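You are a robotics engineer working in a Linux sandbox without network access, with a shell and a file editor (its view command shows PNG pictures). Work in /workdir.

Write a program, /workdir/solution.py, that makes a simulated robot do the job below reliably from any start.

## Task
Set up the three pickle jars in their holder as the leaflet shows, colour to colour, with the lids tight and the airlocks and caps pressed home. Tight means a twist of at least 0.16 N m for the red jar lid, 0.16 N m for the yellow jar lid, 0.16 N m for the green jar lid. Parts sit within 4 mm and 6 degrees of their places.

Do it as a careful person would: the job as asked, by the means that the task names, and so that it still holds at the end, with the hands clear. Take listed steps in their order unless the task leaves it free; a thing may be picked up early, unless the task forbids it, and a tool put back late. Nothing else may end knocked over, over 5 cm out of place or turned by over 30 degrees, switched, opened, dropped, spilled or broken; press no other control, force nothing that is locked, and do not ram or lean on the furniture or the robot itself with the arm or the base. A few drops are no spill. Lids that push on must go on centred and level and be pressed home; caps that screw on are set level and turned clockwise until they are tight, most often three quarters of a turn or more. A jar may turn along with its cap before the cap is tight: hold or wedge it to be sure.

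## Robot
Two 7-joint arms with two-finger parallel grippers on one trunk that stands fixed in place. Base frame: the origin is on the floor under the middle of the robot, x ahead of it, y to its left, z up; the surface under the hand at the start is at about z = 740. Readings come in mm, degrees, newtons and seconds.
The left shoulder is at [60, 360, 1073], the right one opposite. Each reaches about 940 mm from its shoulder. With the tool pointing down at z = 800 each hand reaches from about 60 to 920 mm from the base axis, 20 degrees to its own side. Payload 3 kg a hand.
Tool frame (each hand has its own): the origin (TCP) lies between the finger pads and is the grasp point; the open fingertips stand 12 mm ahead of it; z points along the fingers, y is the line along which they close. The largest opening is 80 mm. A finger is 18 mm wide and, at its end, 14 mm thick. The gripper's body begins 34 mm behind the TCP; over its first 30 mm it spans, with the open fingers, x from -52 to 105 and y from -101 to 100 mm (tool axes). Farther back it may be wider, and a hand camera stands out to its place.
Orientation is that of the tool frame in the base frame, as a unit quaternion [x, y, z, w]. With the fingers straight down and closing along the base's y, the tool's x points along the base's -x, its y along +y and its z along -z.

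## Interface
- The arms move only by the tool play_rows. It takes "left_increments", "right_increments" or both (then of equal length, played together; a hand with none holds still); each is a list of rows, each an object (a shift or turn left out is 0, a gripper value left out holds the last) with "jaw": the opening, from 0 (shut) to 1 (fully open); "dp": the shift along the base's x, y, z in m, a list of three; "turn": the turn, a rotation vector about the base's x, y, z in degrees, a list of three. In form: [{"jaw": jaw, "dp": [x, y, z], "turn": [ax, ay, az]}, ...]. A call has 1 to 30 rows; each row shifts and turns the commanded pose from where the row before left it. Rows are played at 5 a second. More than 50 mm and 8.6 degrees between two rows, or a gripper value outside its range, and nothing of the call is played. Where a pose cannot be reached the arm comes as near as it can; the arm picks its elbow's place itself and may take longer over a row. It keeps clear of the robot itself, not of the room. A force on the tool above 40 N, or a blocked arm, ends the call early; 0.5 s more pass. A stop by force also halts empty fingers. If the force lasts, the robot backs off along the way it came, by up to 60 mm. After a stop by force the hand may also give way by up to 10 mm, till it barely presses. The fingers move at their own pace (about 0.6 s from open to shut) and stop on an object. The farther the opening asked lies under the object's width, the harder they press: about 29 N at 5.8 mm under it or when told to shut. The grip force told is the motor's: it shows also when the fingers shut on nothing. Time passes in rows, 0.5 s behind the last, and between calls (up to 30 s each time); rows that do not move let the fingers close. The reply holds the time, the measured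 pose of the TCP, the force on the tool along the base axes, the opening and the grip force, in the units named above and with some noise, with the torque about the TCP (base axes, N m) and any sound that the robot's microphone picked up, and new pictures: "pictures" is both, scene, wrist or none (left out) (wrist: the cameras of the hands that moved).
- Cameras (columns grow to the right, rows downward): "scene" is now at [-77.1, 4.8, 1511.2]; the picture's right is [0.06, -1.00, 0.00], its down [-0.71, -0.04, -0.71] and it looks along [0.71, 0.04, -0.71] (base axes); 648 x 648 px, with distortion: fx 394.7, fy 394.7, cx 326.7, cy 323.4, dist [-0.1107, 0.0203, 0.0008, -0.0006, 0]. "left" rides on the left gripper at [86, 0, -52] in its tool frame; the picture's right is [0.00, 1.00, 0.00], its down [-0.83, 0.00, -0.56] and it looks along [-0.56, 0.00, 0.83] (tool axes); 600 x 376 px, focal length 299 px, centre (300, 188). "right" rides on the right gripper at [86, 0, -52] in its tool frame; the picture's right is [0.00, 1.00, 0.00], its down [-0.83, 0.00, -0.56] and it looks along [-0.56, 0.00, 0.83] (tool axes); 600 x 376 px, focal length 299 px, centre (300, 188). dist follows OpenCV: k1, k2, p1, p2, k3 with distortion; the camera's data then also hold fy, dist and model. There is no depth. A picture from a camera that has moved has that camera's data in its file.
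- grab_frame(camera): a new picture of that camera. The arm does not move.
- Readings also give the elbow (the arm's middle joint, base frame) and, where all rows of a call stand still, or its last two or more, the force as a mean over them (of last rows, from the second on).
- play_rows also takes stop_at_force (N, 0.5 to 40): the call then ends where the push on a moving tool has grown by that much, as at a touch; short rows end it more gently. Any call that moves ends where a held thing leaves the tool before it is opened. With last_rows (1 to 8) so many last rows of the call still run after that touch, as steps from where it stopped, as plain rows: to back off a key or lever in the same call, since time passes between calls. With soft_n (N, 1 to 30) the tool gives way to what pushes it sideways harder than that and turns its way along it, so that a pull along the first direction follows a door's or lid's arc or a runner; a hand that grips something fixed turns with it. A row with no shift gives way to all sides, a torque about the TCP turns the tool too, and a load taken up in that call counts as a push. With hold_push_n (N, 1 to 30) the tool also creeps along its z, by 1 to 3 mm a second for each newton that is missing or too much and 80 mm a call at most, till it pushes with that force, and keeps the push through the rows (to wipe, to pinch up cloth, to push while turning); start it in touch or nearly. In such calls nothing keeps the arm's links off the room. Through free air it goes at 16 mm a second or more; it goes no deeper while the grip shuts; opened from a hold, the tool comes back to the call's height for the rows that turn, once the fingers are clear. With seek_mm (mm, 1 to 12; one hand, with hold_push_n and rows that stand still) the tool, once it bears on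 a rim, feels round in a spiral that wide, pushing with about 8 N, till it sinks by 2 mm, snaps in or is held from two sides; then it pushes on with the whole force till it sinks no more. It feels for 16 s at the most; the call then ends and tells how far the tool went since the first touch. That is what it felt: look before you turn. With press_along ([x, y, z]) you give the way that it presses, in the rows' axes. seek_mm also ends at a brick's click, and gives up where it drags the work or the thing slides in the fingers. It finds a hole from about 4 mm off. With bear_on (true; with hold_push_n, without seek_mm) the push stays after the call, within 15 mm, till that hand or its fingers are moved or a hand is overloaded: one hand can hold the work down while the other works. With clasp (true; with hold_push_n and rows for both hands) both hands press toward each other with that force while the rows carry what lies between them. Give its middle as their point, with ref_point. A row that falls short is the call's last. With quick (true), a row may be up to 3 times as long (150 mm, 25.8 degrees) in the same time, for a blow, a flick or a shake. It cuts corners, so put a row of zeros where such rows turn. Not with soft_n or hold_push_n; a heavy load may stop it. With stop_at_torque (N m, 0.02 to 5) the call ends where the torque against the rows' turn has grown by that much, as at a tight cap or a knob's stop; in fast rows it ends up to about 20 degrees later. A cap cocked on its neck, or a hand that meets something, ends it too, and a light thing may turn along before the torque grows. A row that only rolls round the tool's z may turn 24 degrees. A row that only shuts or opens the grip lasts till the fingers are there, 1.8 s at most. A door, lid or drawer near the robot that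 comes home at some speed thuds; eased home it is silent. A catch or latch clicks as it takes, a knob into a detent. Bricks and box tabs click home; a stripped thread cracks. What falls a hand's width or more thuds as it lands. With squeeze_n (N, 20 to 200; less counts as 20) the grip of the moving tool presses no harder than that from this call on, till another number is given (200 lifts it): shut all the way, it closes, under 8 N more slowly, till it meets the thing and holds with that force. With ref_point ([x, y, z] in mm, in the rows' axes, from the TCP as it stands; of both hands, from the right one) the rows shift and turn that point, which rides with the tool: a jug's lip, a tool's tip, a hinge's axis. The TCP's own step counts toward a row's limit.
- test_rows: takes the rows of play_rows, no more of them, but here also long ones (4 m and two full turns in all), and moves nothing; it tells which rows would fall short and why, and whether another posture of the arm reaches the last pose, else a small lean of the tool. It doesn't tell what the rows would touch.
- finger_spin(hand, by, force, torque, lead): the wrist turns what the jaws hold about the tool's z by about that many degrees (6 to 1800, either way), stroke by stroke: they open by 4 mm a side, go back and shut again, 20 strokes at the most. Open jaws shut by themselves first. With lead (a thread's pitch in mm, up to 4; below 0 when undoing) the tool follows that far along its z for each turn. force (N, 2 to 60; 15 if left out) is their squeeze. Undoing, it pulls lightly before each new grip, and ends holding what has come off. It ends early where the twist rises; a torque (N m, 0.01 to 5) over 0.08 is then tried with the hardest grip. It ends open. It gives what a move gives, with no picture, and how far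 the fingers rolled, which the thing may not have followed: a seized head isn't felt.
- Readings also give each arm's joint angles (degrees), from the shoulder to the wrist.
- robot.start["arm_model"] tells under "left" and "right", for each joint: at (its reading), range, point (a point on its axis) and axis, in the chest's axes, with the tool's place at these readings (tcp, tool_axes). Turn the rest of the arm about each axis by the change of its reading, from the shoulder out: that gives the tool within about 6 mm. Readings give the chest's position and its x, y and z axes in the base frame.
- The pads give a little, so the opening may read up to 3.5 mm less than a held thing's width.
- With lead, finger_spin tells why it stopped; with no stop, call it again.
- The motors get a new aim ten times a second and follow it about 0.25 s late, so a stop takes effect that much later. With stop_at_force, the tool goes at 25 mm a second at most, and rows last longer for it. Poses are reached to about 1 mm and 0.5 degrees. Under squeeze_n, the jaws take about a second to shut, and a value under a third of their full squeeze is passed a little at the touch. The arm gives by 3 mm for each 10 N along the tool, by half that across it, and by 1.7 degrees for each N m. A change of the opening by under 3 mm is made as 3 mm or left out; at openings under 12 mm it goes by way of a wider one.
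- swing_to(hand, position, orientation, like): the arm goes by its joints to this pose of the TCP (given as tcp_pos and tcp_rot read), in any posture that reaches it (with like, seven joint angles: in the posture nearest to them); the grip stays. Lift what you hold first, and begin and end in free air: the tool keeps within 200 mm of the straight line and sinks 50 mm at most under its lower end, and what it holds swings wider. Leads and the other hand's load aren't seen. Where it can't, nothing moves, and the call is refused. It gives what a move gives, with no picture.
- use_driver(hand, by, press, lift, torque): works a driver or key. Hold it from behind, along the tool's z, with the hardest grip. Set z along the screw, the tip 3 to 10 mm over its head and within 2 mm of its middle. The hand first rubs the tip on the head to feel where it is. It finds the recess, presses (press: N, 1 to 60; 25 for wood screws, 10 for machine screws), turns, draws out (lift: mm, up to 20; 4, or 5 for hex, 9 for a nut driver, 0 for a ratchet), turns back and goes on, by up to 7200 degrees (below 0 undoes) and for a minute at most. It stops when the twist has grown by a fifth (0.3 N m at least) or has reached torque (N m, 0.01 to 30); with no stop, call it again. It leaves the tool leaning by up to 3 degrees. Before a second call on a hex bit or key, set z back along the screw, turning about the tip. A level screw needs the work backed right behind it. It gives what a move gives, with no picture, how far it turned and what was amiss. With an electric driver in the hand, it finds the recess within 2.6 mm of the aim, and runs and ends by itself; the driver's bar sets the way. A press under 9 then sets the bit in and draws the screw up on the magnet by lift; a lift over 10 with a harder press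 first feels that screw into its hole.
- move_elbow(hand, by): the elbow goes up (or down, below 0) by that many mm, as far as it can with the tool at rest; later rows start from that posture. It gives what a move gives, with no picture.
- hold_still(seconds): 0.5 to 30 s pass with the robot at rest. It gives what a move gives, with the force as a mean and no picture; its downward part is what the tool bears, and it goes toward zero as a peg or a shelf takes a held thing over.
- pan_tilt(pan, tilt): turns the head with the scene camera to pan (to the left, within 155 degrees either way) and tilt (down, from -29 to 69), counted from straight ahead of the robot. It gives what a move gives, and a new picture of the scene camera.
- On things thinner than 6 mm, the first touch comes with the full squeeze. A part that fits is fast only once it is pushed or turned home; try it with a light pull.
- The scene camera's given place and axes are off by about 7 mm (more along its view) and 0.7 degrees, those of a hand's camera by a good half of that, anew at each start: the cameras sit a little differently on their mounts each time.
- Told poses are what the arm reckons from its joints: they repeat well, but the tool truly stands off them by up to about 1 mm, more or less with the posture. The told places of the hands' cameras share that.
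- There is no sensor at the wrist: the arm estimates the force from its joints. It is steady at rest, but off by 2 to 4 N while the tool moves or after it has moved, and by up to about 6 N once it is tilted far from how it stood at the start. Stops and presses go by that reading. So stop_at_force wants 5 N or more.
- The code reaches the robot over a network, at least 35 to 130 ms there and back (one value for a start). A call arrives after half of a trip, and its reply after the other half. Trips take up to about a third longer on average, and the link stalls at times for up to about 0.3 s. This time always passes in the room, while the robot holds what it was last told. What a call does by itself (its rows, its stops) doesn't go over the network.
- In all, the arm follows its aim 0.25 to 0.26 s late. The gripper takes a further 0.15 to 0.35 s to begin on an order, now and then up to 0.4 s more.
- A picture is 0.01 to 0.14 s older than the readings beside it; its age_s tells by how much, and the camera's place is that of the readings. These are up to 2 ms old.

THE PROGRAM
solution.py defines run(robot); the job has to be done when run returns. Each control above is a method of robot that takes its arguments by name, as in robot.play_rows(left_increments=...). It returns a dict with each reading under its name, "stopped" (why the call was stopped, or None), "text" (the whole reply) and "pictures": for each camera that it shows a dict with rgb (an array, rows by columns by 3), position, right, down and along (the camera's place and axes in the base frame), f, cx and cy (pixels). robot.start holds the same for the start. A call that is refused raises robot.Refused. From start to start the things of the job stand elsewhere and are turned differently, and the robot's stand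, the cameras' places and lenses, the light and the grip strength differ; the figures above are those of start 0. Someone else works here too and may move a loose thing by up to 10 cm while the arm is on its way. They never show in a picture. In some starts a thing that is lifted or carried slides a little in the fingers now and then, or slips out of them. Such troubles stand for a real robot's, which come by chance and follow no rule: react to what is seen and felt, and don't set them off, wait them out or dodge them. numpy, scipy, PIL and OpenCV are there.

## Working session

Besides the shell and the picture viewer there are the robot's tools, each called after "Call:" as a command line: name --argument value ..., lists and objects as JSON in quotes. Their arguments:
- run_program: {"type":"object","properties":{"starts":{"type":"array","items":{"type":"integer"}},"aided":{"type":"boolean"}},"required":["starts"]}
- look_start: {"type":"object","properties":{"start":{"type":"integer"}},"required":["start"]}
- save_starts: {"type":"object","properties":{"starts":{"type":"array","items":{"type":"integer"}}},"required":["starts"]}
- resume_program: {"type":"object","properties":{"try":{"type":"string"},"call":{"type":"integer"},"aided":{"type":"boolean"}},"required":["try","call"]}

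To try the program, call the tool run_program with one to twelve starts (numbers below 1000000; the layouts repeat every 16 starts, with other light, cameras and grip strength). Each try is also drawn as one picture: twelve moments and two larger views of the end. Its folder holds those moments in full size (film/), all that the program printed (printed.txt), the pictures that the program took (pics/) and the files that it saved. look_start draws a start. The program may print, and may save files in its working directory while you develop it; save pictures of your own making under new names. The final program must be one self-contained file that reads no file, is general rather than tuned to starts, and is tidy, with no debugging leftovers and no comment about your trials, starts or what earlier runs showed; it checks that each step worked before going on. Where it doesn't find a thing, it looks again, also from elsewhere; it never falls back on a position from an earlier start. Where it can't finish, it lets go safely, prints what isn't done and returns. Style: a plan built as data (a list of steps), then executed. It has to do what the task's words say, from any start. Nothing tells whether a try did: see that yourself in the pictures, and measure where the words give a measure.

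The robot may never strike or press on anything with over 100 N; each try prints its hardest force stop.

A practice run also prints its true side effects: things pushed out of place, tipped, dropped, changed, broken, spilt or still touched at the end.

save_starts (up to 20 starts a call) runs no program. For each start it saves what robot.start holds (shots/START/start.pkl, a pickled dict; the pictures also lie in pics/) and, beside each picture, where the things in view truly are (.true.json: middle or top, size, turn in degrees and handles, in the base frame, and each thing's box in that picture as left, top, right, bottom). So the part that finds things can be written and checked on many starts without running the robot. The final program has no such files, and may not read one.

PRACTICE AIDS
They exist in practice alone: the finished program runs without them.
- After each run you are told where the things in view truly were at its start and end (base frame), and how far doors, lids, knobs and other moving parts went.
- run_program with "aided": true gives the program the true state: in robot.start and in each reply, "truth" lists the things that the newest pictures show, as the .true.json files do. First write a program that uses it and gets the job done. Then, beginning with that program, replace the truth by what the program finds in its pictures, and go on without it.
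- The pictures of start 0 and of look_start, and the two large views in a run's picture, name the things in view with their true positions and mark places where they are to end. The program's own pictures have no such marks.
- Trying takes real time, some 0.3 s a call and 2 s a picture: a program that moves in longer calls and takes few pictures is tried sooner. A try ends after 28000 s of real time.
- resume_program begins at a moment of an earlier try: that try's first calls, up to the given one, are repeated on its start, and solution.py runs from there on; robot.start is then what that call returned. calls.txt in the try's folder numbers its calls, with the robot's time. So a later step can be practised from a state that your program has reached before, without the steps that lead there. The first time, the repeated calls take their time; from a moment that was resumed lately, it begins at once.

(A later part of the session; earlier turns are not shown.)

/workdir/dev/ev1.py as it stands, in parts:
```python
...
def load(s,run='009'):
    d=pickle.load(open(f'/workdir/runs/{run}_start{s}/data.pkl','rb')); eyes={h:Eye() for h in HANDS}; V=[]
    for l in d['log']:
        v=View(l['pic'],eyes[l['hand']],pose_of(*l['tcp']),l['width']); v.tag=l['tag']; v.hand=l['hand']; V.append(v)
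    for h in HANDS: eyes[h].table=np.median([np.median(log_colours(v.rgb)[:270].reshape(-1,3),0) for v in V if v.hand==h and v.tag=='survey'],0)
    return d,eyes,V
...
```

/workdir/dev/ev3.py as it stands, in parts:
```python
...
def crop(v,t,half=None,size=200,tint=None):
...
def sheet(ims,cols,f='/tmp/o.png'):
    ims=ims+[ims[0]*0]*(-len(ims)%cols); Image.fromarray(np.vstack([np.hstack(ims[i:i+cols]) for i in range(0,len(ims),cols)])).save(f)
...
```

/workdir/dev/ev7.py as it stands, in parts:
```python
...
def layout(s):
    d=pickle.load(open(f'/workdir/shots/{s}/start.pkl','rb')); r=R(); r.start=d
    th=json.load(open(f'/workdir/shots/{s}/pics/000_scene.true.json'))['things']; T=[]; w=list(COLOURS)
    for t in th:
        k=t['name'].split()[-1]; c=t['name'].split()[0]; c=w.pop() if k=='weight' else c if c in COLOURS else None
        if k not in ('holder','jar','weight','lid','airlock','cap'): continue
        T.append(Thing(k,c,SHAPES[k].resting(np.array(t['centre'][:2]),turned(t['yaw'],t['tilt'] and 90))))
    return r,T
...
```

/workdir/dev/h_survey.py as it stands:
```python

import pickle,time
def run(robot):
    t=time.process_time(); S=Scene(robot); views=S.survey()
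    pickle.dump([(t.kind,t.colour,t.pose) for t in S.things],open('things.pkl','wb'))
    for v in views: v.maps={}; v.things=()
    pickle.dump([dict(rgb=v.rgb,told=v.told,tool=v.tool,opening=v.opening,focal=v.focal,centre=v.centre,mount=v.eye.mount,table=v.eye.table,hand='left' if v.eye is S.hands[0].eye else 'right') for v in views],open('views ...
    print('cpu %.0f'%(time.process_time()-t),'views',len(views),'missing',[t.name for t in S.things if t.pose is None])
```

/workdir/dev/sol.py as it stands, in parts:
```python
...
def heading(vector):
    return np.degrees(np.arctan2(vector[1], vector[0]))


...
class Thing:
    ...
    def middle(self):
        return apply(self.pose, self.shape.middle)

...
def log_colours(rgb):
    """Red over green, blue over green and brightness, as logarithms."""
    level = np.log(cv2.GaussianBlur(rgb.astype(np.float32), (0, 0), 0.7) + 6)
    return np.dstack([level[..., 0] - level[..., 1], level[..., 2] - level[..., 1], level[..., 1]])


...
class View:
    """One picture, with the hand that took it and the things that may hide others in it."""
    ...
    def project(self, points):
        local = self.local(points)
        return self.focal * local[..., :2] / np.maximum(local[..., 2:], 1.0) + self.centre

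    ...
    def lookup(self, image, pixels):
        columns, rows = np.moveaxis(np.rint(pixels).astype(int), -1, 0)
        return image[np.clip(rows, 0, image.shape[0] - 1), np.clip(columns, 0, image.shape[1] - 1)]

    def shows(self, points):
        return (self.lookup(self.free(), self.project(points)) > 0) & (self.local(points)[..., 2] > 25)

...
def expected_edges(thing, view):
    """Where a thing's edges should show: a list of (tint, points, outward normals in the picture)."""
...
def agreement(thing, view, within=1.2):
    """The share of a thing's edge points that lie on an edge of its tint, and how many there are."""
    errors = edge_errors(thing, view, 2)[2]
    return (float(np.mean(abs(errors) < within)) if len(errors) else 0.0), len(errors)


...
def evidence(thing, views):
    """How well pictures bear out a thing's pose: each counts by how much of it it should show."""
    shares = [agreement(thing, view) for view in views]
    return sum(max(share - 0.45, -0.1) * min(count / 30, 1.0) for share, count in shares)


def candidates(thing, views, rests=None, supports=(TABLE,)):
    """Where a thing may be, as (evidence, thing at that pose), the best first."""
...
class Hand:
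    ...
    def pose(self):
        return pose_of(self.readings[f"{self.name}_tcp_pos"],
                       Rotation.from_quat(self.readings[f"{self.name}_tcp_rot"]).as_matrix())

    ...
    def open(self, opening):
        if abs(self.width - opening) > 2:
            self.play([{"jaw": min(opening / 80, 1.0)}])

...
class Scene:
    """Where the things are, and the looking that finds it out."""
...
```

Call:
run_program --starts '[0,3,4,5,6,7,8,9,10,11,12,13]' --aided true

```text
start 0: the program ran to its end; ended at 101 s after 99 calls; force stops 0; side effects: none; picture: runs/011_start0/film.png
truly, at the start (base frame, mm): oak jar holder middle [564.0, -9.0, 757.0], turned -170.0 degrees; red label jar middle [814.0, 361.0, 799.0], turned 54.0 degrees; glass weight middle [557.0, 517.0, 753.0], turned 91.0 degrees; yellow label jar middle [742.0, 121.0, 799.0], turned 92.0 degrees; glass weight middle [714.0, 252.0, 753.0], turned -163.0 degrees; green label jar middle [696.0, 344.0, 799.0], turned -75.0 degrees; glass weight middle [549.0, 225.0, 753.0], turned 53.0 degrees; red jar lid middle [694.0, -164.0, 750.0], turned 144.0 degrees; red airlock middle [561.0, -368.0, 756.0], turned -78.0 degrees; red airlock cap middle [443.0, -212.0, 746.0], turned -82.0 degrees; yellow jar lid middle [542.0, -145.0, 750.0], turned 28.0 degrees; yellow airlock middle [899.0, -361.0, 756.0], turned -48.0 degrees; yellow airlock cap middle [805.0, -38.0, 746.0], turned 82.0 degrees; green jar lid middle [601.0, -298.0, 750.0], turned 46.0 degrees; green airlock middle [716.0, -424.0, 756.0], turned 118.0 degrees; green airlock cap middle [777.0, 37.0, 746.0], turned 180.0 degrees
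truly, at the end (base frame, mm): oak jar holder middle [564.0, -9.0, 757.0], turned -170.0 degrees; red label jar middle [814.0, 361.0, 799.0], turned 54.0 degrees; glass weight middle [557.0, 517.0, 753.0], turned 91.0 degrees; yellow label jar middle [742.0, 121.0, 799.0], turned 92.0 degrees; glass weight middle [714.0, 252.0, 753.0], turned -163.0 degrees; green label jar middle [696.0, 344.0, 799.0], turned -75.0 degrees; glass weight middle [549.0, 225.0, 753.0], turned 53.0 degrees; red jar lid middle [694.0, -164.0, 750.0], turned 144.0 degrees; red airlock middle [561.0, -368.0, 756.0], turned -78.0 degrees; red airlock cap middle [443.0, -212.0, 746.0], turned -82.0 degrees; yellow jar lid middle [542.0, -145.0, 750.0], turned 28.0 degrees; yellow airlock middle [899.0, -361.0, 756.0], turned -48.0 degrees; yellow airlock cap middle [805.0, -38.0, 746.0], turned 82.0 degrees; green jar lid middle [601.0, -298.0, 750.0], turned 46.0 degrees; green airlock middle [716.0, -424.0, 756.0], turned 118.0 degrees; green airlock cap middle [777.0, 37.0, 746.0], turned 180.0 degrees
cpu 18 views 20 missing []

start 3: the program ran to its end; ended at 107 s after 98 calls; force stops 0; side effects: none; picture: runs/011_start3/film.png
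truly, at the start (base frame, mm): oak jar holder middle [767.0, 112.0, 757.0], turned 83.0 degrees; red label jar middle [878.0, 421.0, 799.0], turned 141.0 degrees; glass weight middle [739.0, 374.0, 753.0], turned -14.0 degrees; yellow label jar middle [611.0, 413.0, 799.0], turned -137.0 degrees; glass weight middle [652.0, 278.0, 753.0], turned 151.0 degrees; green label jar middle [535.0, 253.0, 799.0], turned -131.0 degrees; glass weight middle [945.0, 295.0, 753.0], turned -56.0 degrees; red jar lid middle [437.0, -134.0, 750.0], turned -29.0 degrees; red airlock middle [514.0, -344.0, 756.0], turned 8.0 degrees; red airlock cap middle [649.0, 105.0, 746.0], turned -153.0 degrees; yellow jar lid middle [510.0, 60.0, 750.0], turned -99.0 degrees; yellow airlock middle [666.0, -99.0, 756.0], turned 169.0 degrees; yellow airlock cap middle [626.0, 6.0, 746.0], turned -59.0 degrees; green jar lid middle [598.0, -229.0, 750.0], turned 53.0 degrees; green airlock middle [830.0, -132.0, 756.0], turned 95.0 degrees; green airlock cap middle [802.0, -385.0, 746.0], turned 40.0 degrees
truly, at the end (base frame, mm): oak jar holder middle [767.0, 112.0, 757.0], turned 83.0 degrees; red label jar middle [878.0, 421.0, 799.0], turned 141.0 degrees; glass weight middle [739.0, 374.0, 753.0], turned -14.0 degrees; yellow label jar middle [611.0, 413.0, 799.0], turned -137.0 degrees; glass weight middle [652.0, 278.0, 753.0], turned 151.0 degrees; green label jar middle [535.0, 253.0, 799.0], turned -131.0 degrees; glass weight middle [945.0, 295.0, 753.0], turned -56.0 degrees; red jar lid middle [437.0, -134.0, 750.0], turned -29.0 degrees; red airlock middle [514.0, -344.0, 756.0], turned 8.0 degrees; red airlock cap middle [649.0, 105.0, 746.0], turned -153.0 degrees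; yellow jar lid middle [510.0, 60.0, 750.0], turned -99.0 degrees; yellow airlock middle [666.0, -99.0, 756.0], turned 169.0 degrees; yellow airlock cap middle [626.0, 6.0, 746.0], turned -59.0 degrees; green jar lid middle [598.0, -229.0, 750.0], turned 53.0 degrees; green airlock middle [830.0, -132.0, 756.0], turned 95.0 degrees; green airlock cap middle [802.0, -385.0, 746.0], turned 40.0 degrees
cpu 15 views 20 missing []

start 4: the program ran to its end; ended at 105 s after 98 calls; force stops 0; side effects: none; picture: runs/011_start4/film.png
truly, at the start (base frame, mm): oak jar holder middle [640.0, 120.0, 757.0], turned -90.0 degrees; red label jar middle [487.0, 358.0, 799.0], turned -94.0 degrees; glass weight middle [534.0, 49.0, 753.0], turned 65.0 degrees; yellow label jar middle [872.0, 457.0, 799.0], turned 121.0 degrees; glass weight middle [593.0, 338.0, 753.0], turned -160.0 degrees; green label jar middle [685.0, 358.0, 799.0], turned -9.0 degrees; glass weight middle [776.0, 79.0, 753.0], turned 3.0 degrees; red jar lid middle [579.0, -212.0, 750.0], turned -12.0 degrees; red airlock middle [780.0, -8.0, 756.0], turned -126.0 degrees; red airlock cap middle [532.0, -88.0, 746.0], turned -106.0 degrees; yellow jar lid middle [469.0, 184.0, 750.0], turned -40.0 degrees; yellow airlock middle [719.0, -13.0, 756.0], turned 55.0 degrees; yellow airlock cap middle [921.0, -183.0, 746.0], turned 111.0 degrees; green jar lid middle [408.0, -115.0, 750.0], turned 113.0 degrees; green airlock middle [719.0, -348.0, 756.0], turned -68.0 degrees; green airlock cap middle [641.0, -410.0, 746.0], turned 0.0 degrees
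truly, at the end (base frame, mm): oak jar holder middle [640.0, 120.0, 757.0], turned -90.0 degrees; red label jar middle [487.0, 358.0, 799.0], turned -94.0 degrees; glass weight middle [534.0, 49.0, 753.0], turned 65.0 degrees; yellow label jar middle [872.0, 457.0, 799.0], turned 121.0 degrees; glass weight middle [593.0, 338.0, 753.0], turned -160.0 degrees; green label jar middle [685.0, 358.0, 799.0], turned -9.0 degrees; glass weight middle [776.0, 79.0, 753.0], turned 3.0 degrees; red jar lid middle [579.0, -212.0, 750.0], turned -12.0 degrees; red airlock middle [780.0, -8.0, 756.0], turned -126.0 degrees; red airlock cap middle [532.0, -88.0, 746.0], turned -106.0 degrees; yellow jar lid middle [469.0, 184.0, 750.0], turned -40.0 degrees; yellow airlock middle [719.0, -13.0, 756.0], turned 55.0 degrees; yellow airlock cap middle [921.0, -183.0, 746.0], turned 111.0 degrees; green jar lid middle [408.0, -115.0, 750.0], turned 113.0 degrees; green airlock middle [719.0, -348.0, 756.0], turned -68.0 degrees; green airlock cap middle [641.0, -410.0, 746.0], turned 0.0 degrees
cpu 17 views 20 missing []

start 5: the program ran to its end; ended at 106 s after 97 calls; force stops 0; side effects: none; picture: runs/011_start5/film.png
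truly, at the start (base frame, mm): oak jar holder middle [690.0, 70.0, 757.0], turned -90.0 degrees; red label jar middle [515.0, 127.0, 799.0], turned 164.0 degrees; glass weight middle [591.0, 343.0, 753.0], turned -51.0 degrees; yellow label jar middle [944.0, 412.0, 799.0], turned -80.0 degrees; glass weight middle [672.0, 387.0, 753.0], turned 144.0 degrees; green label jar middle [775.0, 287.0, 799.0], turned -147.0 degrees; glass weight middle [812.0, 114.0, 753.0], turned 164.0 degrees; red jar lid middle [464.0, -139.0, 750.0], turned -56.0 degrees; red airlock middle [555.0, -22.0, 756.0], turned 125.0 degrees; red airlock cap middle [648.0, 261.0, 746.0], turned -164.0 degrees; yellow jar lid middle [596.0, -149.0, 750.0], turned 87.0 degrees; yellow airlock middle [783.0, -380.0, 756.0], turned -87.0 degrees; yellow airlock cap middle [715.0, -362.0, 746.0], turned 101.0 degrees; green jar lid middle [658.0, -244.0, 750.0], turned -110.0 degrees; green airlock middle [561.0, -255.0, 756.0], turned -115.0 degrees; green airlock cap middle [628.0, -383.0, 746.0], turned 57.0 degrees
truly, at the end (base frame, mm): oak jar holder middle [690.0, 70.0, 757.0], turned -90.0 degrees; red label jar middle [515.0, 127.0, 799.0], turned 164.0 degrees; glass weight middle [591.0, 343.0, 753.0], turned -51.0 degrees; yellow label jar middle [944.0, 412.0, 799.0], turned -80.0 degrees; glass weight middle [672.0, 387.0, 753.0], turned 144.0 degrees; green label jar middle [775.0, 287.0, 799.0], turned -147.0 degrees; glass weight middle [812.0, 114.0, 753.0], turned 164.0 degrees; red jar lid middle [464.0, -139.0, 750.0], turned -56.0 degrees; red airlock middle [555.0, -22.0, 756.0], turned 125.0 degrees; red airlock cap middle [648.0, 261.0, 746.0], turned -164.0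 degrees; yellow jar lid middle [596.0, -149.0, 750.0], turned 87.0 degrees; yellow airlock middle [783.0, -380.0, 756.0], turned -87.0 degrees; yellow airlock cap middle [715.0, -362.0, 746.0], turned 101.0 degrees; green jar lid middle [658.0, -244.0, 750.0], turned -110.0 degrees; green airlock middle [561.0, -255.0, 756.0], turned -115.0 degrees; green airlock cap middle [628.0, -383.0, 746.0], turned 57.0 degrees
cpu 17 views 20 missing []

start 6: the program ran to its end; ended at 110 s after 100 calls; force stops 0; side effects: none; picture: runs/011_start6/film.png
truly, at the start (base frame, mm): oak jar holder middle [781.0, 68.0, 757.0], turned -88.0 degrees; red label jar middle [467.0, 397.0, 799.0], turned -127.0 degrees; glass weight middle [665.0, 228.0, 753.0], turned -62.0 degrees; yellow label jar middle [533.0, 232.0, 799.0], turned -163.0 degrees; glass weight middle [546.0, 48.0, 753.0], turned -126.0 degrees; green label jar middle [796.0, 406.0, 799.0], turned -95.0 degrees; glass weight middle [563.0, 426.0, 753.0], turned -111.0 degrees; red jar lid middle [400.0, -126.0, 750.0], turned 137.0 degrees; red airlock middle [845.0, -339.0, 756.0], turned -102.0 degrees; red airlock cap middle [678.0, -19.0, 746.0], turned 87.0 degrees; yellow jar lid middle [611.0, -143.0, 750.0], turned 30.0 degrees; yellow airlock middle [558.0, -301.0, 756.0], turned -124.0 degrees; yellow airlock cap middle [533.0, -387.0, 746.0], turned 175.0 degrees; green jar lid middle [716.0, -211.0, 750.0], turned -89.0 degrees; green airlock middle [715.0, -330.0, 756.0], turned 68.0 degrees; green airlock cap middle [556.0, -30.0, 746.0], turned -86.0 degrees
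truly, at the end (base frame, mm): oak jar holder middle [781.0, 68.0, 757.0], turned -88.0 degrees; red label jar middle [467.0, 397.0, 799.0], turned -127.0 degrees; glass weight middle [665.0, 228.0, 753.0], turned -62.0 degrees; yellow label jar middle [533.0, 232.0, 799.0], turned -163.0 degrees; glass weight middle [546.0, 48.0, 753.0], turned -126.0 degrees; green label jar middle [796.0, 406.0, 799.0], turned -95.0 degrees; glass weight middle [563.0, 426.0, 753.0], turned -111.0 degrees; red jar lid middle [400.0, -126.0, 750.0], turned 137.0 degrees; red airlock middle [845.0, -339.0, 756.0], turned -102.0 degrees; red airlock cap middle [678.0, -19.0, 746.0], turned 87.0 degrees; yellow jar lid middle [611.0, -143.0, 750.0], turned 30.0 degrees; yellow airlock middle [558.0, -301.0, 756.0], turned -124.0 degrees; yellow airlock cap middle [533.0, -387.0, 746.0], turned 175.0 degrees; green jar lid middle [716.0, -211.0, 750.0], turned -89.0 degrees; green airlock middle [715.0, -330.0, 756.0], turned 68.0 degrees; green airlock cap middle [556.0, -30.0, 746.0], turned -86.0 degrees
cpu 15 views 20 missing []

start 7: the program ran to its end; ended at 103 s after 97 calls; force stops 0; side effects: none; picture: runs/011_start7/film.png
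truly, at the start (base frame, mm): oak jar holder middle [643.0, 45.0, 757.0], turned -95.0 degrees; red label jar middle [821.0, 303.0, 799.0], turned 38.0 degrees; glass weight middle [513.0, 12.0, 753.0], turned -25.0 degrees; yellow label jar middle [512.0, 232.0, 799.0], turned 20.0 degrees; glass weight middle [430.0, 287.0, 753.0], turned 177.0 degrees; green label jar middle [650.0, 339.0, 799.0], turned -92.0 degrees; glass weight middle [633.0, 257.0, 753.0], turned 58.0 degrees; red jar lid middle [574.0, -372.0, 750.0], turned -86.0 degrees; red airlock middle [622.0, -469.0, 756.0], turned 59.0 degrees; red airlock cap middle [400.0, 12.0, 746.0], turned -163.0 degrees; yellow jar lid middle [578.0, -189.0, 750.0], turned -100.0 degrees; yellow airlock middle [464.0, -206.0, 756.0], turned -116.0 degrees; yellow airlock cap middle [450.0, -313.0, 746.0], turned -90.0 degrees; green jar lid middle [623.0, -283.0, 750.0], turned -108.0 degrees; green airlock middle [753.0, 54.0, 756.0], turned -92.0 degrees; green airlock cap middle [825.0, -337.0, 746.0], turned 74.0 degrees
truly, at the end (base frame, mm): oak jar holder middle [643.0, 45.0, 757.0], turned -95.0 degrees; red label jar middle [821.0, 303.0, 799.0], turned 38.0 degrees; glass weight middle [513.0, 12.0, 753.0], turned -25.0 degrees; yellow label jar middle [512.0, 232.0, 799.0], turned 20.0 degrees; glass weight middle [430.0, 287.0, 753.0], turned 177.0 degrees; green label jar middle [650.0, 339.0, 799.0], turned -92.0 degrees; glass weight middle [633.0, 257.0, 753.0], turned 58.0 degrees; red jar lid middle [574.0, -372.0, 750.0], turned -86.0 degrees; red airlock middle [622.0, -469.0, 756.0], turned 59.0 degrees; red airlock cap middle [400.0, 12.0, 746.0], turned -163.0 degrees; yellow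 jar lid middle [578.0, -189.0, 750.0], turned -100.0 degrees; yellow airlock middle [464.0, -206.0, 756.0], turned -116.0 degrees; yellow airlock cap middle [450.0, -313.0, 746.0], turned -90.0 degrees; green jar lid middle [623.0, -283.0, 750.0], turned -108.0 degrees; green airlock middle [753.0, 54.0, 756.0], turned -92.0 degrees; green airlock cap middle [825.0, -337.0, 746.0], turned 74.0 degrees
cpu 16 views 20 missing []

start 8: the program ran to its end; ended at 107 s after 99 calls; force stops 0; side effects: none; picture: runs/011_start8/film.png
truly, at the start (base frame, mm): oak jar holder middle [713.0, 135.0, 757.0], turned -89.0 degrees; red label jar middle [710.0, 411.0, 799.0], turned 72.0 degrees; glass weight middle [480.0, 450.0, 753.0], turned -133.0 degrees; yellow label jar middle [521.0, 212.0, 799.0], turned -84.0 degrees; glass weight middle [841.0, 214.0, 753.0], turned -115.0 degrees; green label jar middle [831.0, 437.0, 799.0], turned 156.0 degrees; glass weight middle [509.0, 332.0, 753.0], turned 81.0 degrees; red jar lid middle [740.0, -389.0, 750.0], turned -11.0 degrees; red airlock middle [515.0, -147.0, 756.0], turned -40.0 degrees; red airlock cap middle [634.0, -62.0, 746.0], turned 153.0 degrees; yellow jar lid middle [550.0, 81.0, 750.0], turned 73.0 degrees; yellow airlock middle [744.0, -185.0, 756.0], turned -150.0 degrees; yellow airlock cap middle [564.0, -240.0, 746.0], turned -179.0 degrees; green jar lid middle [517.0, -51.0, 750.0], turned 8.0 degrees; green airlock middle [861.0, 70.0, 756.0], turned -38.0 degrees; green airlock cap middle [609.0, 212.0, 746.0], turned -175.0 degrees
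truly, at the end (base frame, mm): oak jar holder middle [713.0, 135.0, 757.0], turned -89.0 degrees; red label jar middle [710.0, 411.0, 799.0], turned 72.0 degrees; glass weight middle [480.0, 450.0, 753.0], turned -133.0 degrees; yellow label jar middle [521.0, 212.0, 799.0], turned -84.0 degrees; glass weight middle [841.0, 214.0, 753.0], turned -115.0 degrees; green label jar middle [831.0, 437.0, 799.0], turned 156.0 degrees; glass weight middle [509.0, 332.0, 753.0], turned 81.0 degrees; red jar lid middle [740.0, -389.0, 750.0], turned -11.0 degrees; red airlock middle [515.0, -147.0, 756.0], turned -40.0 degrees; red airlock cap middle [634.0, -62.0, 746.0], turned 153.0 degrees; yellow jar lid middle [550.0, 81.0, 750.0], turned 73.0 degrees; yellow airlock middle [744.0, -185.0, 756.0], turned -150.0 degrees; yellow airlock cap middle [564.0, -240.0, 746.0], turned -179.0 degrees; green jar lid middle [517.0, -51.0, 750.0], turned 8.0 degrees; green airlock middle [861.0, 70.0, 756.0], turned -38.0 degrees; green airlock cap middle [609.0, 212.0, 746.0], turned -175.0 degrees
cpu 17 views 20 missing ['yellow airlock']

start 9: the program ran to its end; ended at 101 s after 96 calls; force stops 0; side effects: none; picture: runs/011_start9/film.png
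truly, at the start (base frame, mm): oak jar holder middle [714.0, 95.0, 757.0], turned -91.0 degrees; red label jar middle [688.0, 486.0, 799.0], turned 131.0 degrees; glass weight middle [483.0, 87.0, 753.0], turned 52.0 degrees; yellow label jar middle [962.0, 382.0, 799.0], turned -74.0 degrees; glass weight middle [570.0, 411.0, 753.0], turned -169.0 degrees; green label jar middle [405.0, 187.0, 799.0], turned -156.0 degrees; glass weight middle [586.0, 317.0, 753.0], turned -76.0 degrees; red jar lid middle [875.0, -153.0, 750.0], turned 76.0 degrees; red airlock middle [825.0, 79.0, 756.0], turned 126.0 degrees; red airlock cap middle [509.0, 167.0, 746.0], turned -89.0 degrees; yellow jar lid middle [688.0, -114.0, 750.0], turned 89.0 degrees; yellow airlock middle [470.0, -228.0, 756.0], turned 91.0 degrees; yellow airlock cap middle [581.0, -213.0, 746.0], turned 22.0 degrees; green jar lid middle [575.0, -103.0, 750.0], turned -165.0 degrees; green airlock middle [732.0, -294.0, 756.0], turned -85.0 degrees; green airlock cap middle [627.0, -330.0, 746.0], turned -7.0 degrees
truly, at the end (base frame, mm): oak jar holder middle [714.0, 95.0, 757.0], turned -91.0 degrees; red label jar middle [688.0, 486.0, 799.0], turned 131.0 degrees; glass weight middle [483.0, 87.0, 753.0], turned 52.0 degrees; yellow label jar middle [962.0, 382.0, 799.0], turned -74.0 degrees; glass weight middle [570.0, 411.0, 753.0], turned -169.0 degrees; green label jar middle [405.0, 187.0, 799.0], turned -156.0 degrees; glass weight middle [586.0, 317.0, 753.0], turned -76.0 degrees; red jar lid middle [875.0, -153.0, 750.0], turned 76.0 degrees; red airlock middle [825.0, 79.0, 756.0], turned 126.0 degrees; red airlock cap middle [509.0, 167.0, 746.0], turned -89.0 degrees;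 yellow jar lid middle [688.0, -114.0, 750.0], turned 89.0 degrees; yellow airlock middle [470.0, -228.0, 756.0], turned 91.0 degrees; yellow airlock cap middle [581.0, -213.0, 746.0], turned 22.0 degrees; green jar lid middle [575.0, -103.0, 750.0], turned -165.0 degrees; green airlock middle [732.0, -294.0, 756.0], turned -85.0 degrees; green airlock cap middle [627.0, -330.0, 746.0], turned -7.0 degrees
cpu 16 views 20 missing []

start 10: the program ran to its end; ended at 99 s after 98 calls; force stops 0; side effects: none; picture: runs/011_start10/film.png
truly, at the start (base frame, mm): oak jar holder middle [622.0, -10.0, 757.0], turned -91.0 degrees; red label jar middle [508.0, 159.0, 799.0], turned -106.0 degrees; glass weight middle [489.0, 333.0, 753.0], turned -119.0 degrees; yellow label jar middle [649.0, 457.0, 799.0], turned -92.0 degrees; glass weight middle [438.0, 38.0, 753.0], turned 136.0 degrees; green label jar middle [635.0, 269.0, 799.0], turned -34.0 degrees; glass weight middle [730.0, 255.0, 753.0], turned 128.0 degrees; red jar lid middle [518.0, -440.0, 750.0], turned 113.0 degrees; red airlock middle [734.0, -154.0, 756.0], turned -40.0 degrees; red airlock cap middle [576.0, -261.0, 746.0], turned 149.0 degrees; yellow jar lid middle [735.0, 62.0, 750.0], turned -165.0 degrees; yellow airlock middle [505.0, -131.0, 756.0], turned -21.0 degrees; yellow airlock cap middle [658.0, -350.0, 746.0], turned 97.0 degrees; green jar lid middle [482.0, -230.0, 750.0], turned 149.0 degrees; green airlock middle [504.0, -59.0, 756.0], turned 105.0 degrees; green airlock cap middle [915.0, -393.0, 746.0], turned 121.0 degrees
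truly, at the end (base frame, mm): oak jar holder middle [622.0, -10.0, 757.0], turned -91.0 degrees; red label jar middle [508.0, 159.0, 799.0], turned -106.0 degrees; glass weight middle [489.0, 333.0, 753.0], turned -119.0 degrees; yellow label jar middle [649.0, 457.0, 799.0], turned -92.0 degrees; glass weight middle [438.0, 38.0, 753.0], turned 136.0 degrees; green label jar middle [635.0, 269.0, 799.0], turned -34.0 degrees; glass weight middle [730.0, 255.0, 753.0], turned 128.0 degrees; red jar lid middle [518.0, -440.0, 750.0], turned 113.0 degrees; red airlock middle [734.0, -154.0, 756.0], turned -40.0 degrees; red airlock cap middle [576.0, -261.0, 746.0], turned 149.0 degrees; yellow jar lid middle [735.0, 62.0, 750.0], turned -165.0 degrees; yellow airlock middle [505.0, -131.0, 756.0], turned -21.0 degrees; yellow airlock cap middle [658.0, -350.0, 746.0], turned 97.0 degrees; green jar lid middle [482.0, -230.0, 750.0], turned 149.0 degrees; green airlock middle [504.0, -59.0, 756.0], turned 105.0 degrees; green airlock cap middle [915.0, -393.0, 746.0], turned 121.0 degrees
cpu 17 views 20 missing []

start 11: the program ran to its end; ended at 105 s after 99 calls; force stops 0; side effects: none; picture: runs/011_start11/film.png
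truly, at the start (base frame, mm): oak jar holder middle [761.0, 14.0, 757.0], turned -91.0 degrees; red label jar middle [731.0, 431.0, 799.0], turned 58.0 degrees; glass weight middle [801.0, 225.0, 753.0], turned 145.0 degrees; yellow label jar middle [603.0, 98.0, 799.0], turned 81.0 degrees; glass weight middle [943.0, 352.0, 753.0], turned -165.0 degrees; green label jar middle [715.0, 214.0, 799.0], turned 103.0 degrees; glass weight middle [696.0, 337.0, 753.0], turned 61.0 degrees; red jar lid middle [581.0, -255.0, 750.0], turned 0.0 degrees; red airlock middle [864.0, -81.0, 756.0], turned 73.0 degrees; red airlock cap middle [521.0, -156.0, 746.0], turned 70.0 degrees; yellow jar lid middle [690.0, -388.0, 750.0], turned -1.0 degrees; yellow airlock middle [641.0, -145.0, 756.0], turned 50.0 degrees; yellow airlock cap middle [546.0, -21.0, 746.0], turned 61.0 degrees; green jar lid middle [721.0, -287.0, 750.0], turned -157.0 degrees; green airlock middle [817.0, -451.0, 756.0], turned -39.0 degrees; green airlock cap middle [558.0, -345.0, 746.0], turned -161.0 degrees
truly, at the end (base frame, mm): oak jar holder middle [761.0, 14.0, 757.0], turned -91.0 degrees; glass weight middle [801.0, 225.0, 753.0], turned 145.0 degrees; yellow label jar middle [603.0, 98.0, 799.0], turned 81.0 degrees; glass weight middle [943.0, 352.0, 753.0], turned -165.0 degrees; green label jar middle [715.0, 214.0, 799.0], turned 103.0 degrees; glass weight middle [696.0, 337.0, 753.0], turned 61.0 degrees; red jar lid middle [581.0, -255.0, 750.0], turned 0.0 degrees; red airlock middle [864.0, -81.0, 756.0], turned 73.0 degrees; red airlock cap middle [521.0, -156.0, 746.0], turned 70.0 degrees; yellow jar lid middle [690.0, -388.0, 750.0], turned -1.0 degrees; yellow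 airlock middle [641.0, -145.0, 756.0], turned 50.0 degrees; yellow airlock cap middle [546.0, -21.0, 746.0], turned 61.0 degrees; green jar lid middle [721.0, -287.0, 750.0], turned -157.0 degrees; green airlock middle [817.0, -451.0, 756.0], turned -39.0 degrees; green airlock cap middle [558.0, -345.0, 746.0], turned -161.0 degrees; pickle leaflet middle [1021.0, -9.0, 873.0], turned -87.0 degrees
cpu 17 views 20 missing []

start 12: the program ran to its end; ended at 104 s after 99 calls; force stops 0; side effects: none; picture: runs/011_start12/film.png
truly, at the start (base frame, mm): oak jar holder middle [649.0, -8.0, 757.0], turned -88.0 degrees; red label jar middle [478.0, 106.0, 799.0], turned 139.0 degrees; glass weight middle [745.0, 445.0, 753.0], turned -5.0 degrees; yellow label jar middle [536.0, 396.0, 799.0], turned -48.0 degrees; glass weight middle [597.0, 283.0, 753.0], turned -58.0 degrees; green label jar middle [774.0, 310.0, 799.0], turned -141.0 degrees; glass weight middle [360.0, 110.0, 753.0], turned -101.0 degrees; red jar lid middle [578.0, -426.0, 750.0], turned 25.0 degrees; red airlock middle [815.0, -265.0, 756.0], turned -93.0 degrees; red airlock cap middle [761.0, 131.0, 746.0], turned -110.0 degrees; yellow jar lid middle [493.0, -308.0, 750.0], turned 180.0 degrees; yellow airlock middle [844.0, -406.0, 756.0], turned -65.0 degrees; yellow airlock cap middle [758.0, -457.0, 746.0], turned 6.0 degrees; green jar lid middle [647.0, -262.0, 750.0], turned 30.0 degrees; green airlock middle [764.0, -96.0, 756.0], turned 89.0 degrees; green airlock cap middle [505.0, 12.0, 746.0], turned 96.0 degrees
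truly, at the end (base frame, mm): oak jar holder middle [649.0, -8.0, 757.0], turned -88.0 degrees; red label jar middle [478.0, 106.0, 799.0], turned 139.0 degrees; glass weight middle [745.0, 445.0, 753.0], turned -5.0 degrees; yellow label jar middle [536.0, 396.0, 799.0], turned -48.0 degrees; glass weight middle [597.0, 283.0, 753.0], turned -58.0 degrees; green label jar middle [774.0, 310.0, 799.0], turned -141.0 degrees; glass weight middle [360.0, 110.0, 753.0], turned -101.0 degrees; red jar lid middle [578.0, -426.0, 750.0], turned 25.0 degrees; red airlock middle [815.0, -265.0, 756.0], turned -93.0 degrees; red airlock cap middle [761.0, 131.0, 746.0], turned -110.0 degrees; yellow jar lid middle [493.0, -308.0, 750.0], turned 180.0 degrees; yellow airlock middle [844.0, -406.0, 756.0], turned -65.0 degrees; yellow airlock cap middle [758.0, -457.0, 746.0], turned 6.0 degrees; green jar lid middle [647.0, -262.0, 750.0], turned 30.0 degrees; green airlock middle [764.0, -96.0, 756.0], turned 89.0 degrees; green airlock cap middle [505.0, 12.0, 746.0], turned 96.0 degrees
cpu 16 views 20 missing []

start 13: the program ran to its end; ended at 109 s after 99 calls; force stops 0; side effects: none; picture: runs/011_start13/film.png
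truly, at the start (base frame, mm): oak jar holder middle [632.0, -14.0, 757.0], turned -92.0 degrees; red label jar middle [686.0, 198.0, 799.0], turned 13.0 degrees; glass weight middle [690.0, 379.0, 753.0], turned -20.0 degrees; yellow label jar middle [481.0, 266.0, 799.0], turned -98.0 degrees; glass weight middle [549.0, 373.0, 753.0], turned -60.0 degrees; green label jar middle [752.0, 107.0, 799.0], turned 166.0 degrees; glass weight middle [424.0, 16.0, 753.0], turned -71.0 degrees; red jar lid middle [643.0, -487.0, 750.0], turned 84.0 degrees; red airlock middle [780.0, -147.0, 756.0], turned 105.0 degrees; red airlock cap middle [535.0, -153.0, 746.0], turned 74.0 degrees; yellow jar lid middle [518.0, -63.0, 750.0], turned 11.0 degrees; yellow airlock middle [399.0, -282.0, 756.0], turned 161.0 degrees; yellow airlock cap middle [653.0, -282.0, 746.0], turned 2.0 degrees; green jar lid middle [826.0, -298.0, 750.0], turned 104.0 degrees; green airlock middle [767.0, -39.0, 756.0], turned 65.0 degrees; green airlock cap middle [557.0, -217.0, 746.0], turned -96.0 degrees
truly, at the end (base frame, mm): oak jar holder middle [632.0, -14.0, 757.0], turned -92.0 degrees; red label jar middle [686.0, 198.0, 799.0], turned 13.0 degrees; glass weight middle [690.0, 379.0, 753.0], turned -20.0 degrees; yellow label jar middle [481.0, 266.0, 799.0], turned -98.0 degrees; glass weight middle [549.0, 373.0, 753.0], turned -60.0 degrees; green label jar middle [752.0, 107.0, 799.0], turned 166.0 degrees; glass weight middle [424.0, 16.0, 753.0], turned -71.0 degrees; red jar lid middle [643.0, -487.0, 750.0], turned 84.0 degrees; red airlock middle [780.0, -147.0, 756.0], turned 105.0 degrees; red airlock cap middle [535.0, -153.0, 746.0], turned 74.0 degrees; yellow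 jar lid middle [518.0, -63.0, 750.0], turned 11.0 degrees; yellow airlock middle [399.0, -282.0, 756.0], turned 161.0 degrees; yellow airlock cap middle [653.0, -282.0, 746.0], turned 2.0 degrees; green jar lid middle [826.0, -298.0, 750.0], turned 104.0 degrees; green airlock middle [767.0, -39.0, 756.0], turned 65.0 degrees; green airlock cap middle [557.0, -217.0, 746.0], turned -96.0 degrees
cpu 16 views 20 missing ['green weight']
```

Call:
run_program --starts '[14,15]' --aided true

```text
start 14: the program ran to its end; ended at 104 s after 100 calls; force stops 0; side effects: none; picture: runs/012_start14/film.png
truly, at the start (base frame, mm): oak jar holder middle [660.0, 172.0, 757.0], turned -97.0 degrees; red label jar middle [779.0, 406.0, 799.0], turned 57.0 degrees; glass weight middle [481.0, 217.0, 753.0], turned 156.0 degrees; yellow label jar middle [528.0, 102.0, 799.0], turned 119.0 degrees; glass weight middle [577.0, 537.0, 753.0], turned -103.0 degrees; green label jar middle [737.0, 543.0, 799.0], turned 165.0 degrees; glass weight middle [804.0, 292.0, 753.0], turned -32.0 degrees; red jar lid middle [905.0, -267.0, 750.0], turned -165.0 degrees; red airlock middle [472.0, -13.0, 756.0], turned 48.0 degrees; red airlock cap middle [701.0, -52.0, 746.0], turned -27.0 degrees; yellow jar lid middle [692.0, -135.0, 750.0], turned 59.0 degrees; yellow airlock middle [688.0, -302.0, 756.0], turned 51.0 degrees; yellow airlock cap middle [571.0, -59.0, 746.0], turned -5.0 degrees; green jar lid middle [793.0, 164.0, 750.0], turned 125.0 degrees; green airlock middle [799.0, 23.0, 756.0], turned 119.0 degrees; green airlock cap middle [445.0, -228.0, 746.0], turned -68.0 degrees
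truly, at the end (base frame, mm): oak jar holder middle [660.0, 172.0, 757.0], turned -97.0 degrees; red label jar middle [779.0, 406.0, 799.0], turned 57.0 degrees; glass weight middle [481.0, 217.0, 753.0], turned 156.0 degrees; yellow label jar middle [528.0, 102.0, 799.0], turned 119.0 degrees; glass weight middle [577.0, 537.0, 753.0], turned -103.0 degrees; green label jar middle [737.0, 543.0, 799.0], turned 165.0 degrees; glass weight middle [804.0, 292.0, 753.0], turned -32.0 degrees; red jar lid middle [905.0, -267.0, 750.0], turned -165.0 degrees; red airlock middle [472.0, -13.0, 756.0], turned 48.0 degrees; red airlock cap middle [701.0, -52.0, 746.0], turned -27.0 degrees; yellow jar lid middle [692.0, -135.0, 750.0], turned 59.0 degrees; yellow airlock middle [688.0, -302.0, 756.0], turned 51.0 degrees; yellow airlock cap middle [571.0, -59.0, 746.0], turned -5.0 degrees; green jar lid middle [793.0, 164.0, 750.0], turned 125.0 degrees; green airlock middle [799.0, 23.0, 756.0], turned 119.0 degrees; green airlock cap middle [445.0, -228.0, 746.0], turned -68.0 degrees
cpu 16 views 20 missing []

start 15: the program ran to its end; ended at 104 s after 97 calls; force stops 0; side effects: none; picture: runs/012_start15/film.png
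truly, at the start (base frame, mm): oak jar holder middle [635.0, 173.0, 757.0], turned 179.0 degrees; red label jar middle [853.0, 327.0, 799.0], turned 66.0 degrees; glass weight middle [573.0, 545.0, 753.0], turned 44.0 degrees; yellow label jar middle [472.0, 369.0, 799.0], turned 101.0 degrees; glass weight middle [728.0, 395.0, 753.0], turned -61.0 degrees; green label jar middle [639.0, 412.0, 799.0], turned -118.0 degrees; glass weight middle [608.0, 309.0, 753.0], turned -110.0 degrees; red jar lid middle [505.0, -29.0, 750.0], turned -46.0 degrees; red airlock middle [855.0, 141.0, 756.0], turned 2.0 degrees; red airlock cap middle [848.0, 69.0, 746.0], turned -102.0 degrees; yellow jar lid middle [736.0, -148.0, 750.0], turned -169.0 degrees; yellow airlock middle [729.0, 9.0, 756.0], turned -30.0 degrees; yellow airlock cap middle [611.0, -125.0, 746.0], turned -36.0 degrees; green jar lid middle [728.0, -253.0, 750.0], turned -18.0 degrees; green airlock middle [644.0, 16.0, 756.0], turned 86.0 degrees; green airlock cap middle [756.0, -341.0, 746.0], turned -63.0 degrees
truly, at the end (base frame, mm): oak jar holder middle [635.0, 173.0, 757.0], turned 179.0 degrees; red label jar middle [853.0, 327.0, 799.0], turned 66.0 degrees; glass weight middle [573.0, 545.0, 753.0], turned 44.0 degrees; yellow label jar middle [472.0, 369.0, 799.0], turned 101.0 degrees; glass weight middle [728.0, 395.0, 753.0], turned -61.0 degrees; green label jar middle [639.0, 412.0, 799.0], turned -118.0 degrees; glass weight middle [608.0, 309.0, 753.0], turned -110.0 degrees; red jar lid middle [505.0, -29.0, 750.0], turned -46.0 degrees; red airlock middle [855.0, 141.0, 756.0], turned 2.0 degrees; red airlock cap middle [848.0, 69.0, 746.0], turned -102.0 degrees; yellow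 jar lid middle [736.0, -148.0, 750.0], turned -169.0 degrees; yellow airlock middle [729.0, 9.0, 756.0], turned -30.0 degrees; yellow airlock cap middle [611.0, -125.0, 746.0], turned -36.0 degrees; green jar lid middle [728.0, -253.0, 750.0], turned -18.0 degrees; green airlock middle [644.0, 16.0, 756.0], turned 86.0 degrees; green airlock cap middle [756.0, -341.0, 746.0], turned -63.0 degrees
cpu 16 views 20 missing []
```

```bash
cd /workdir
cat > dev/ev8.py <<'E'
from sol import *
import pickle,glob,json,sys
from ev7 import layout,R
from ev3 import crop,sheet
def scene(s):
    r,T=layout(s); S=Scene(r); f=glob.glob(f'/workdir/runs/01[012]_start{s}/')[0]
    for t,(k,c,p) in zip(S.things,pickle.load(open(f+'things.pkl','rb'))): t.pose=p
    V=[]
    for d in pickle.load(open(f+'views.pkl','rb')):
        e=S.hands[d['hand']=='right'].eye; e.mount=d['mount']; e.table=d['table']; M=d['told']
        V.append(View(dict(rgb=d['rgb'],right=M[:3,0],down=M[:3,1],along=M[:3,2],position=M[:3,3],f=d['focal'],cx=d['centre'][0],cy=d['centre'][1]),e,d['tool'],d['opening'],S.things))
    return S,V,T
if __name__=='__main__':
    ims=[]
    for s in range(16):
        S,V,T=scene(s); e={}
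        for t in S.things:
            c=[x for x in T if x.kind==t.kind and (x.colour==t.colour or t.kind=='weight')]
            if c and t.pose is not None: e[t.name]=min(np.linalg.norm(x.middle-t.middle) for x in c)
        k=max(e,key=e.get); low=min((evidence(t,V),t.name) for t in S.things if t.pose is not None and t.kind!='leaflet')
        print(s,'mean %.1f worst %s %.1f'%(np.mean(list(e.values())),k,e[k]),'low %.2f %s'%low,'leaf',S.leaflet.pose[:2,3].round(),round(heading(S.leaflet.pose[:3,0])),'rack',S.rack.pose[:2,3].round(),round(heading(S.rack.pose[:3,0])))
        if s in (8,13):
            if s==8: t=[x for x in T if x.key==('airlock','yellow')][0]
            else: t=max([x for x in T if x.kind=='weight'],key=lambda x:min(np.linalg.norm(x.middle-y.middle) for y in S.things if y.pose is not None)); t.colour='green'
            print(t.middle,[(round(w,2),x.middle.round()) for w,x in candidates(t,V)])
            ims+=[crop(v,t,tint=('yellow','grey','glass')) for v in V if v.shows(t.middle)][:8]
    sheet(ims,8)
E
python3 dev/ev8.py
```

```text
0 mean 0.9 worst yellow airlock 1.7 low 1.44 green weight leaf [855.  71.] -1 rack [ 788. -230.] 90
1 mean 1.2 worst yellow lid 1.9 low 1.55 green weight leaf [871. -38.] 1 rack [ 789. -331.] 90
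2 mean 0.9 worst red jar 1.4 low 1.03 green weight leaf [887.  90.] 0 rack [ 801. -240.] 90
3 mean 1.1 worst green cap 1.9 low 1.51 green weight leaf [878.  28.] 4 rack [ 789. -231.] 90
4 mean 0.7 worst red weight 1.7 low 1.98 yellow cap leaf [825.  84.] -1 rack [ 740. -180.] 90
5 mean 1.1 worst green weight 2.2 low 0.44 green weight leaf [876. 120.] -1 rack [ 790. -231.] 90
6 mean 1.2 worst green cap 1.9 low 1.33 green weight leaf [855.  84.] 1 rack [ 789. -231.] 90
7 mean 0.7 worst red lid 1.3 low 0.74 green weight leaf [814.  23.] 1 rack [ 740. -280.] 90
8 mean 1.7 worst green jar 2.5 low 1.00 green weight leaf [935. 154.] 1 rack [ 839. -182.] 90
[ 744. -185.  756.] [(-0.07, array([ 743., -185.,  756.])), (-0.69, array([689., 123., 756.]))]
9 mean 1.3 worst red jar 2.1 low 1.30 red weight leaf [864. 116.] 0 rack [ 789. -179.] 90
10 mean 1.5 worst green cap 2.7 low 1.12 green weight leaf [803.  45.] 1 rack [ 738. -282.] 90
11 mean 1.5 worst green airlock 2.8 low 1.19 green weight leaf [926.  -6.] 3 rack [ 838. -280.] 90
12 mean 0.8 worst yellow weight 3.7 low 0.40 green weight leaf [814.  10.] 0 rack [ 739. -280.] 90
13 mean 1.1 worst yellow weight 1.8 low 1.33 red weight leaf [841.  -1.] 0 rack [ 739. -279.] 90
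[424.   16.  753.5] [(0.92, array([693., 382., 754.])), (0.92, array([693., 382., 754.])), (-0.11, array([550., 375., 754.])), (-0.18, array([423.,  14., 754.]))]
14 mean 0.8 worst green jar 1.6 low 1.28 green jar leaf [863. 199.] 0 rack [ 790. -131.] 90
15 mean 1.0 worst yellow lid 1.6 low 1.88 green weight leaf [935. 143.] 2 rack [ 839. -181.] 90
```

View /tmp/o.png

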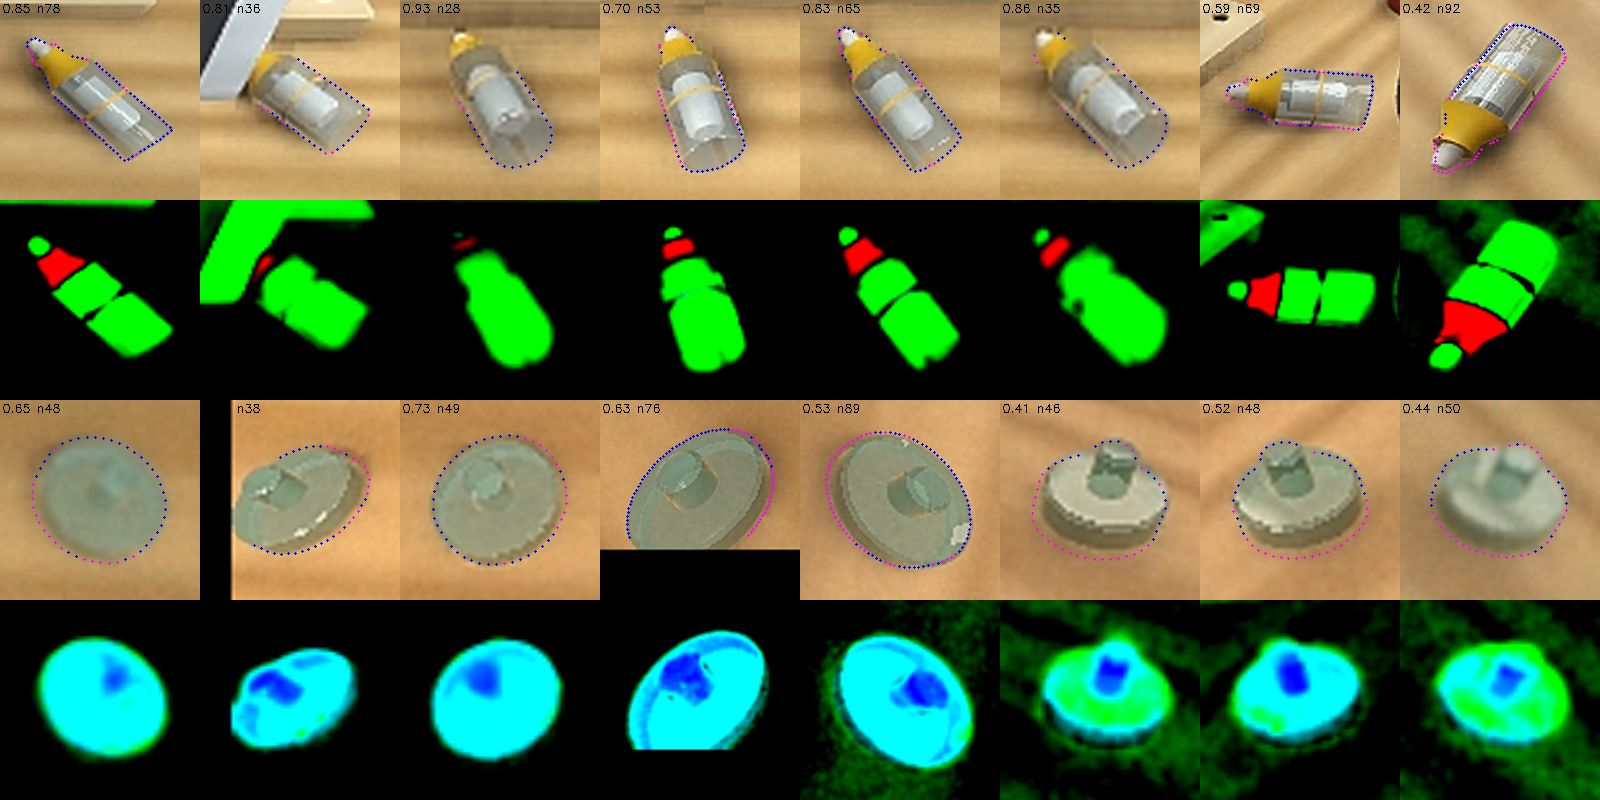

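```bash
cd /workdir; cat > dev/ev9.py <<'E'
from ev8 import *
import sol
S,V,T=scene(8); t=[x for x in T if x.key==('airlock','yellow')][0]
print('true',t.pose[:3,2].round(2),evidence(t,V),[(round(agreement(t,v)[0],2)) for v in V if v.shows(t.middle)])
for w,x in candidates(t,V): print(w,x.pose[:3,2].round(2),x.middle.round(1),[(round(agreement(x,v)[0],2)) for v in V if v.shows(t.middle)])
ins=[];outs=[]
for s in range(16):
    S,V,T=scene(s)
    for v in V:
        L=log_colours(v.rgb)-v.eye.table
        for t in S.things:
            if t.kind!='weight' or t.pose is None or not v.shows(t.middle): continue
            for tint,P,N in expected_edges(t,v):
                px=v.project(P); ins.append(v.lookup(L,px-2.5*N)); outs.append(v.lookup(L,px+2.5*N))
ins=np.concatenate(ins);outs=np.concatenate(outs)
print(np.percentile(ins,[1,5,50,95,99],0).round(2),np.percentile(outs,[1,5,50,95,99],0).round(2),sep='\n')
im=np.full((500,1000,3),255,np.uint8)
for X,c in ((outs,(200,120,0)),(ins,(0,120,200))):
    for r,b,v in X[::3]:
        cv2.circle(im,(int(300+r*500),int(350-b*500)),0,c); cv2.circle(im,(int(800+r*500),int(150-v*250)),0,c)
for k in range(-5,4): cv2.putText(im,str(k/10),(int(290+k*50),490),0,.3,(0,0,0)); cv2.putText(im,str(k/10),(int(790+k*50),490),0,.3,(0,0,0))
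for k in range(-2,7): cv2.putText(im,str(k/10),(0,350-k*50),0,.3,(0,0,0)); cv2.putText(im,str(-k/5),(500,150+k*50),0,.3,(0,0,0))
from PIL import Image; Image.fromarray(im).save('/tmp/o.png')
E
python3 dev/ev9.py
```

```text
true [-0.87 -0.5   0.  ] 3.309024113467948 [0.85, 0.81, 0.93, 0.7, 0.83, 0.86, 0.59, 0.42, 0.71, 0.7, 0.87]
-0.07139523015684009 [-0.92 -0.4   0.  ] [ 742.8 -184.8  756. ] [0.58, 0.47, 0.22, 0.19, 0.32, 0.43, 0.46, 0.3, 0.55, 0.4, 0.58]
-0.6883333333333334 [ 0.88 -0.47  0.  ] [689.2 123.  756. ] [0.0, 0.25, 0.71, 0.0, 0.06, 0.0, 0.06, 0.0, 0.07, 0.38, 0.05]
[[-0.4   0.05 -0.39]
 [-0.38  0.09 -0.29]
 [-0.28  0.23 -0.02]
 [-0.14  0.29  0.27]
 [-0.09  0.3   0.51]]
[[-0.07 -0.1  -0.38]
 [-0.05 -0.08 -0.27]
 [-0.   -0.01 -0.04]
 [ 0.05  0.07  0.19]
 [ 0.06  0.1   0.26]]
```

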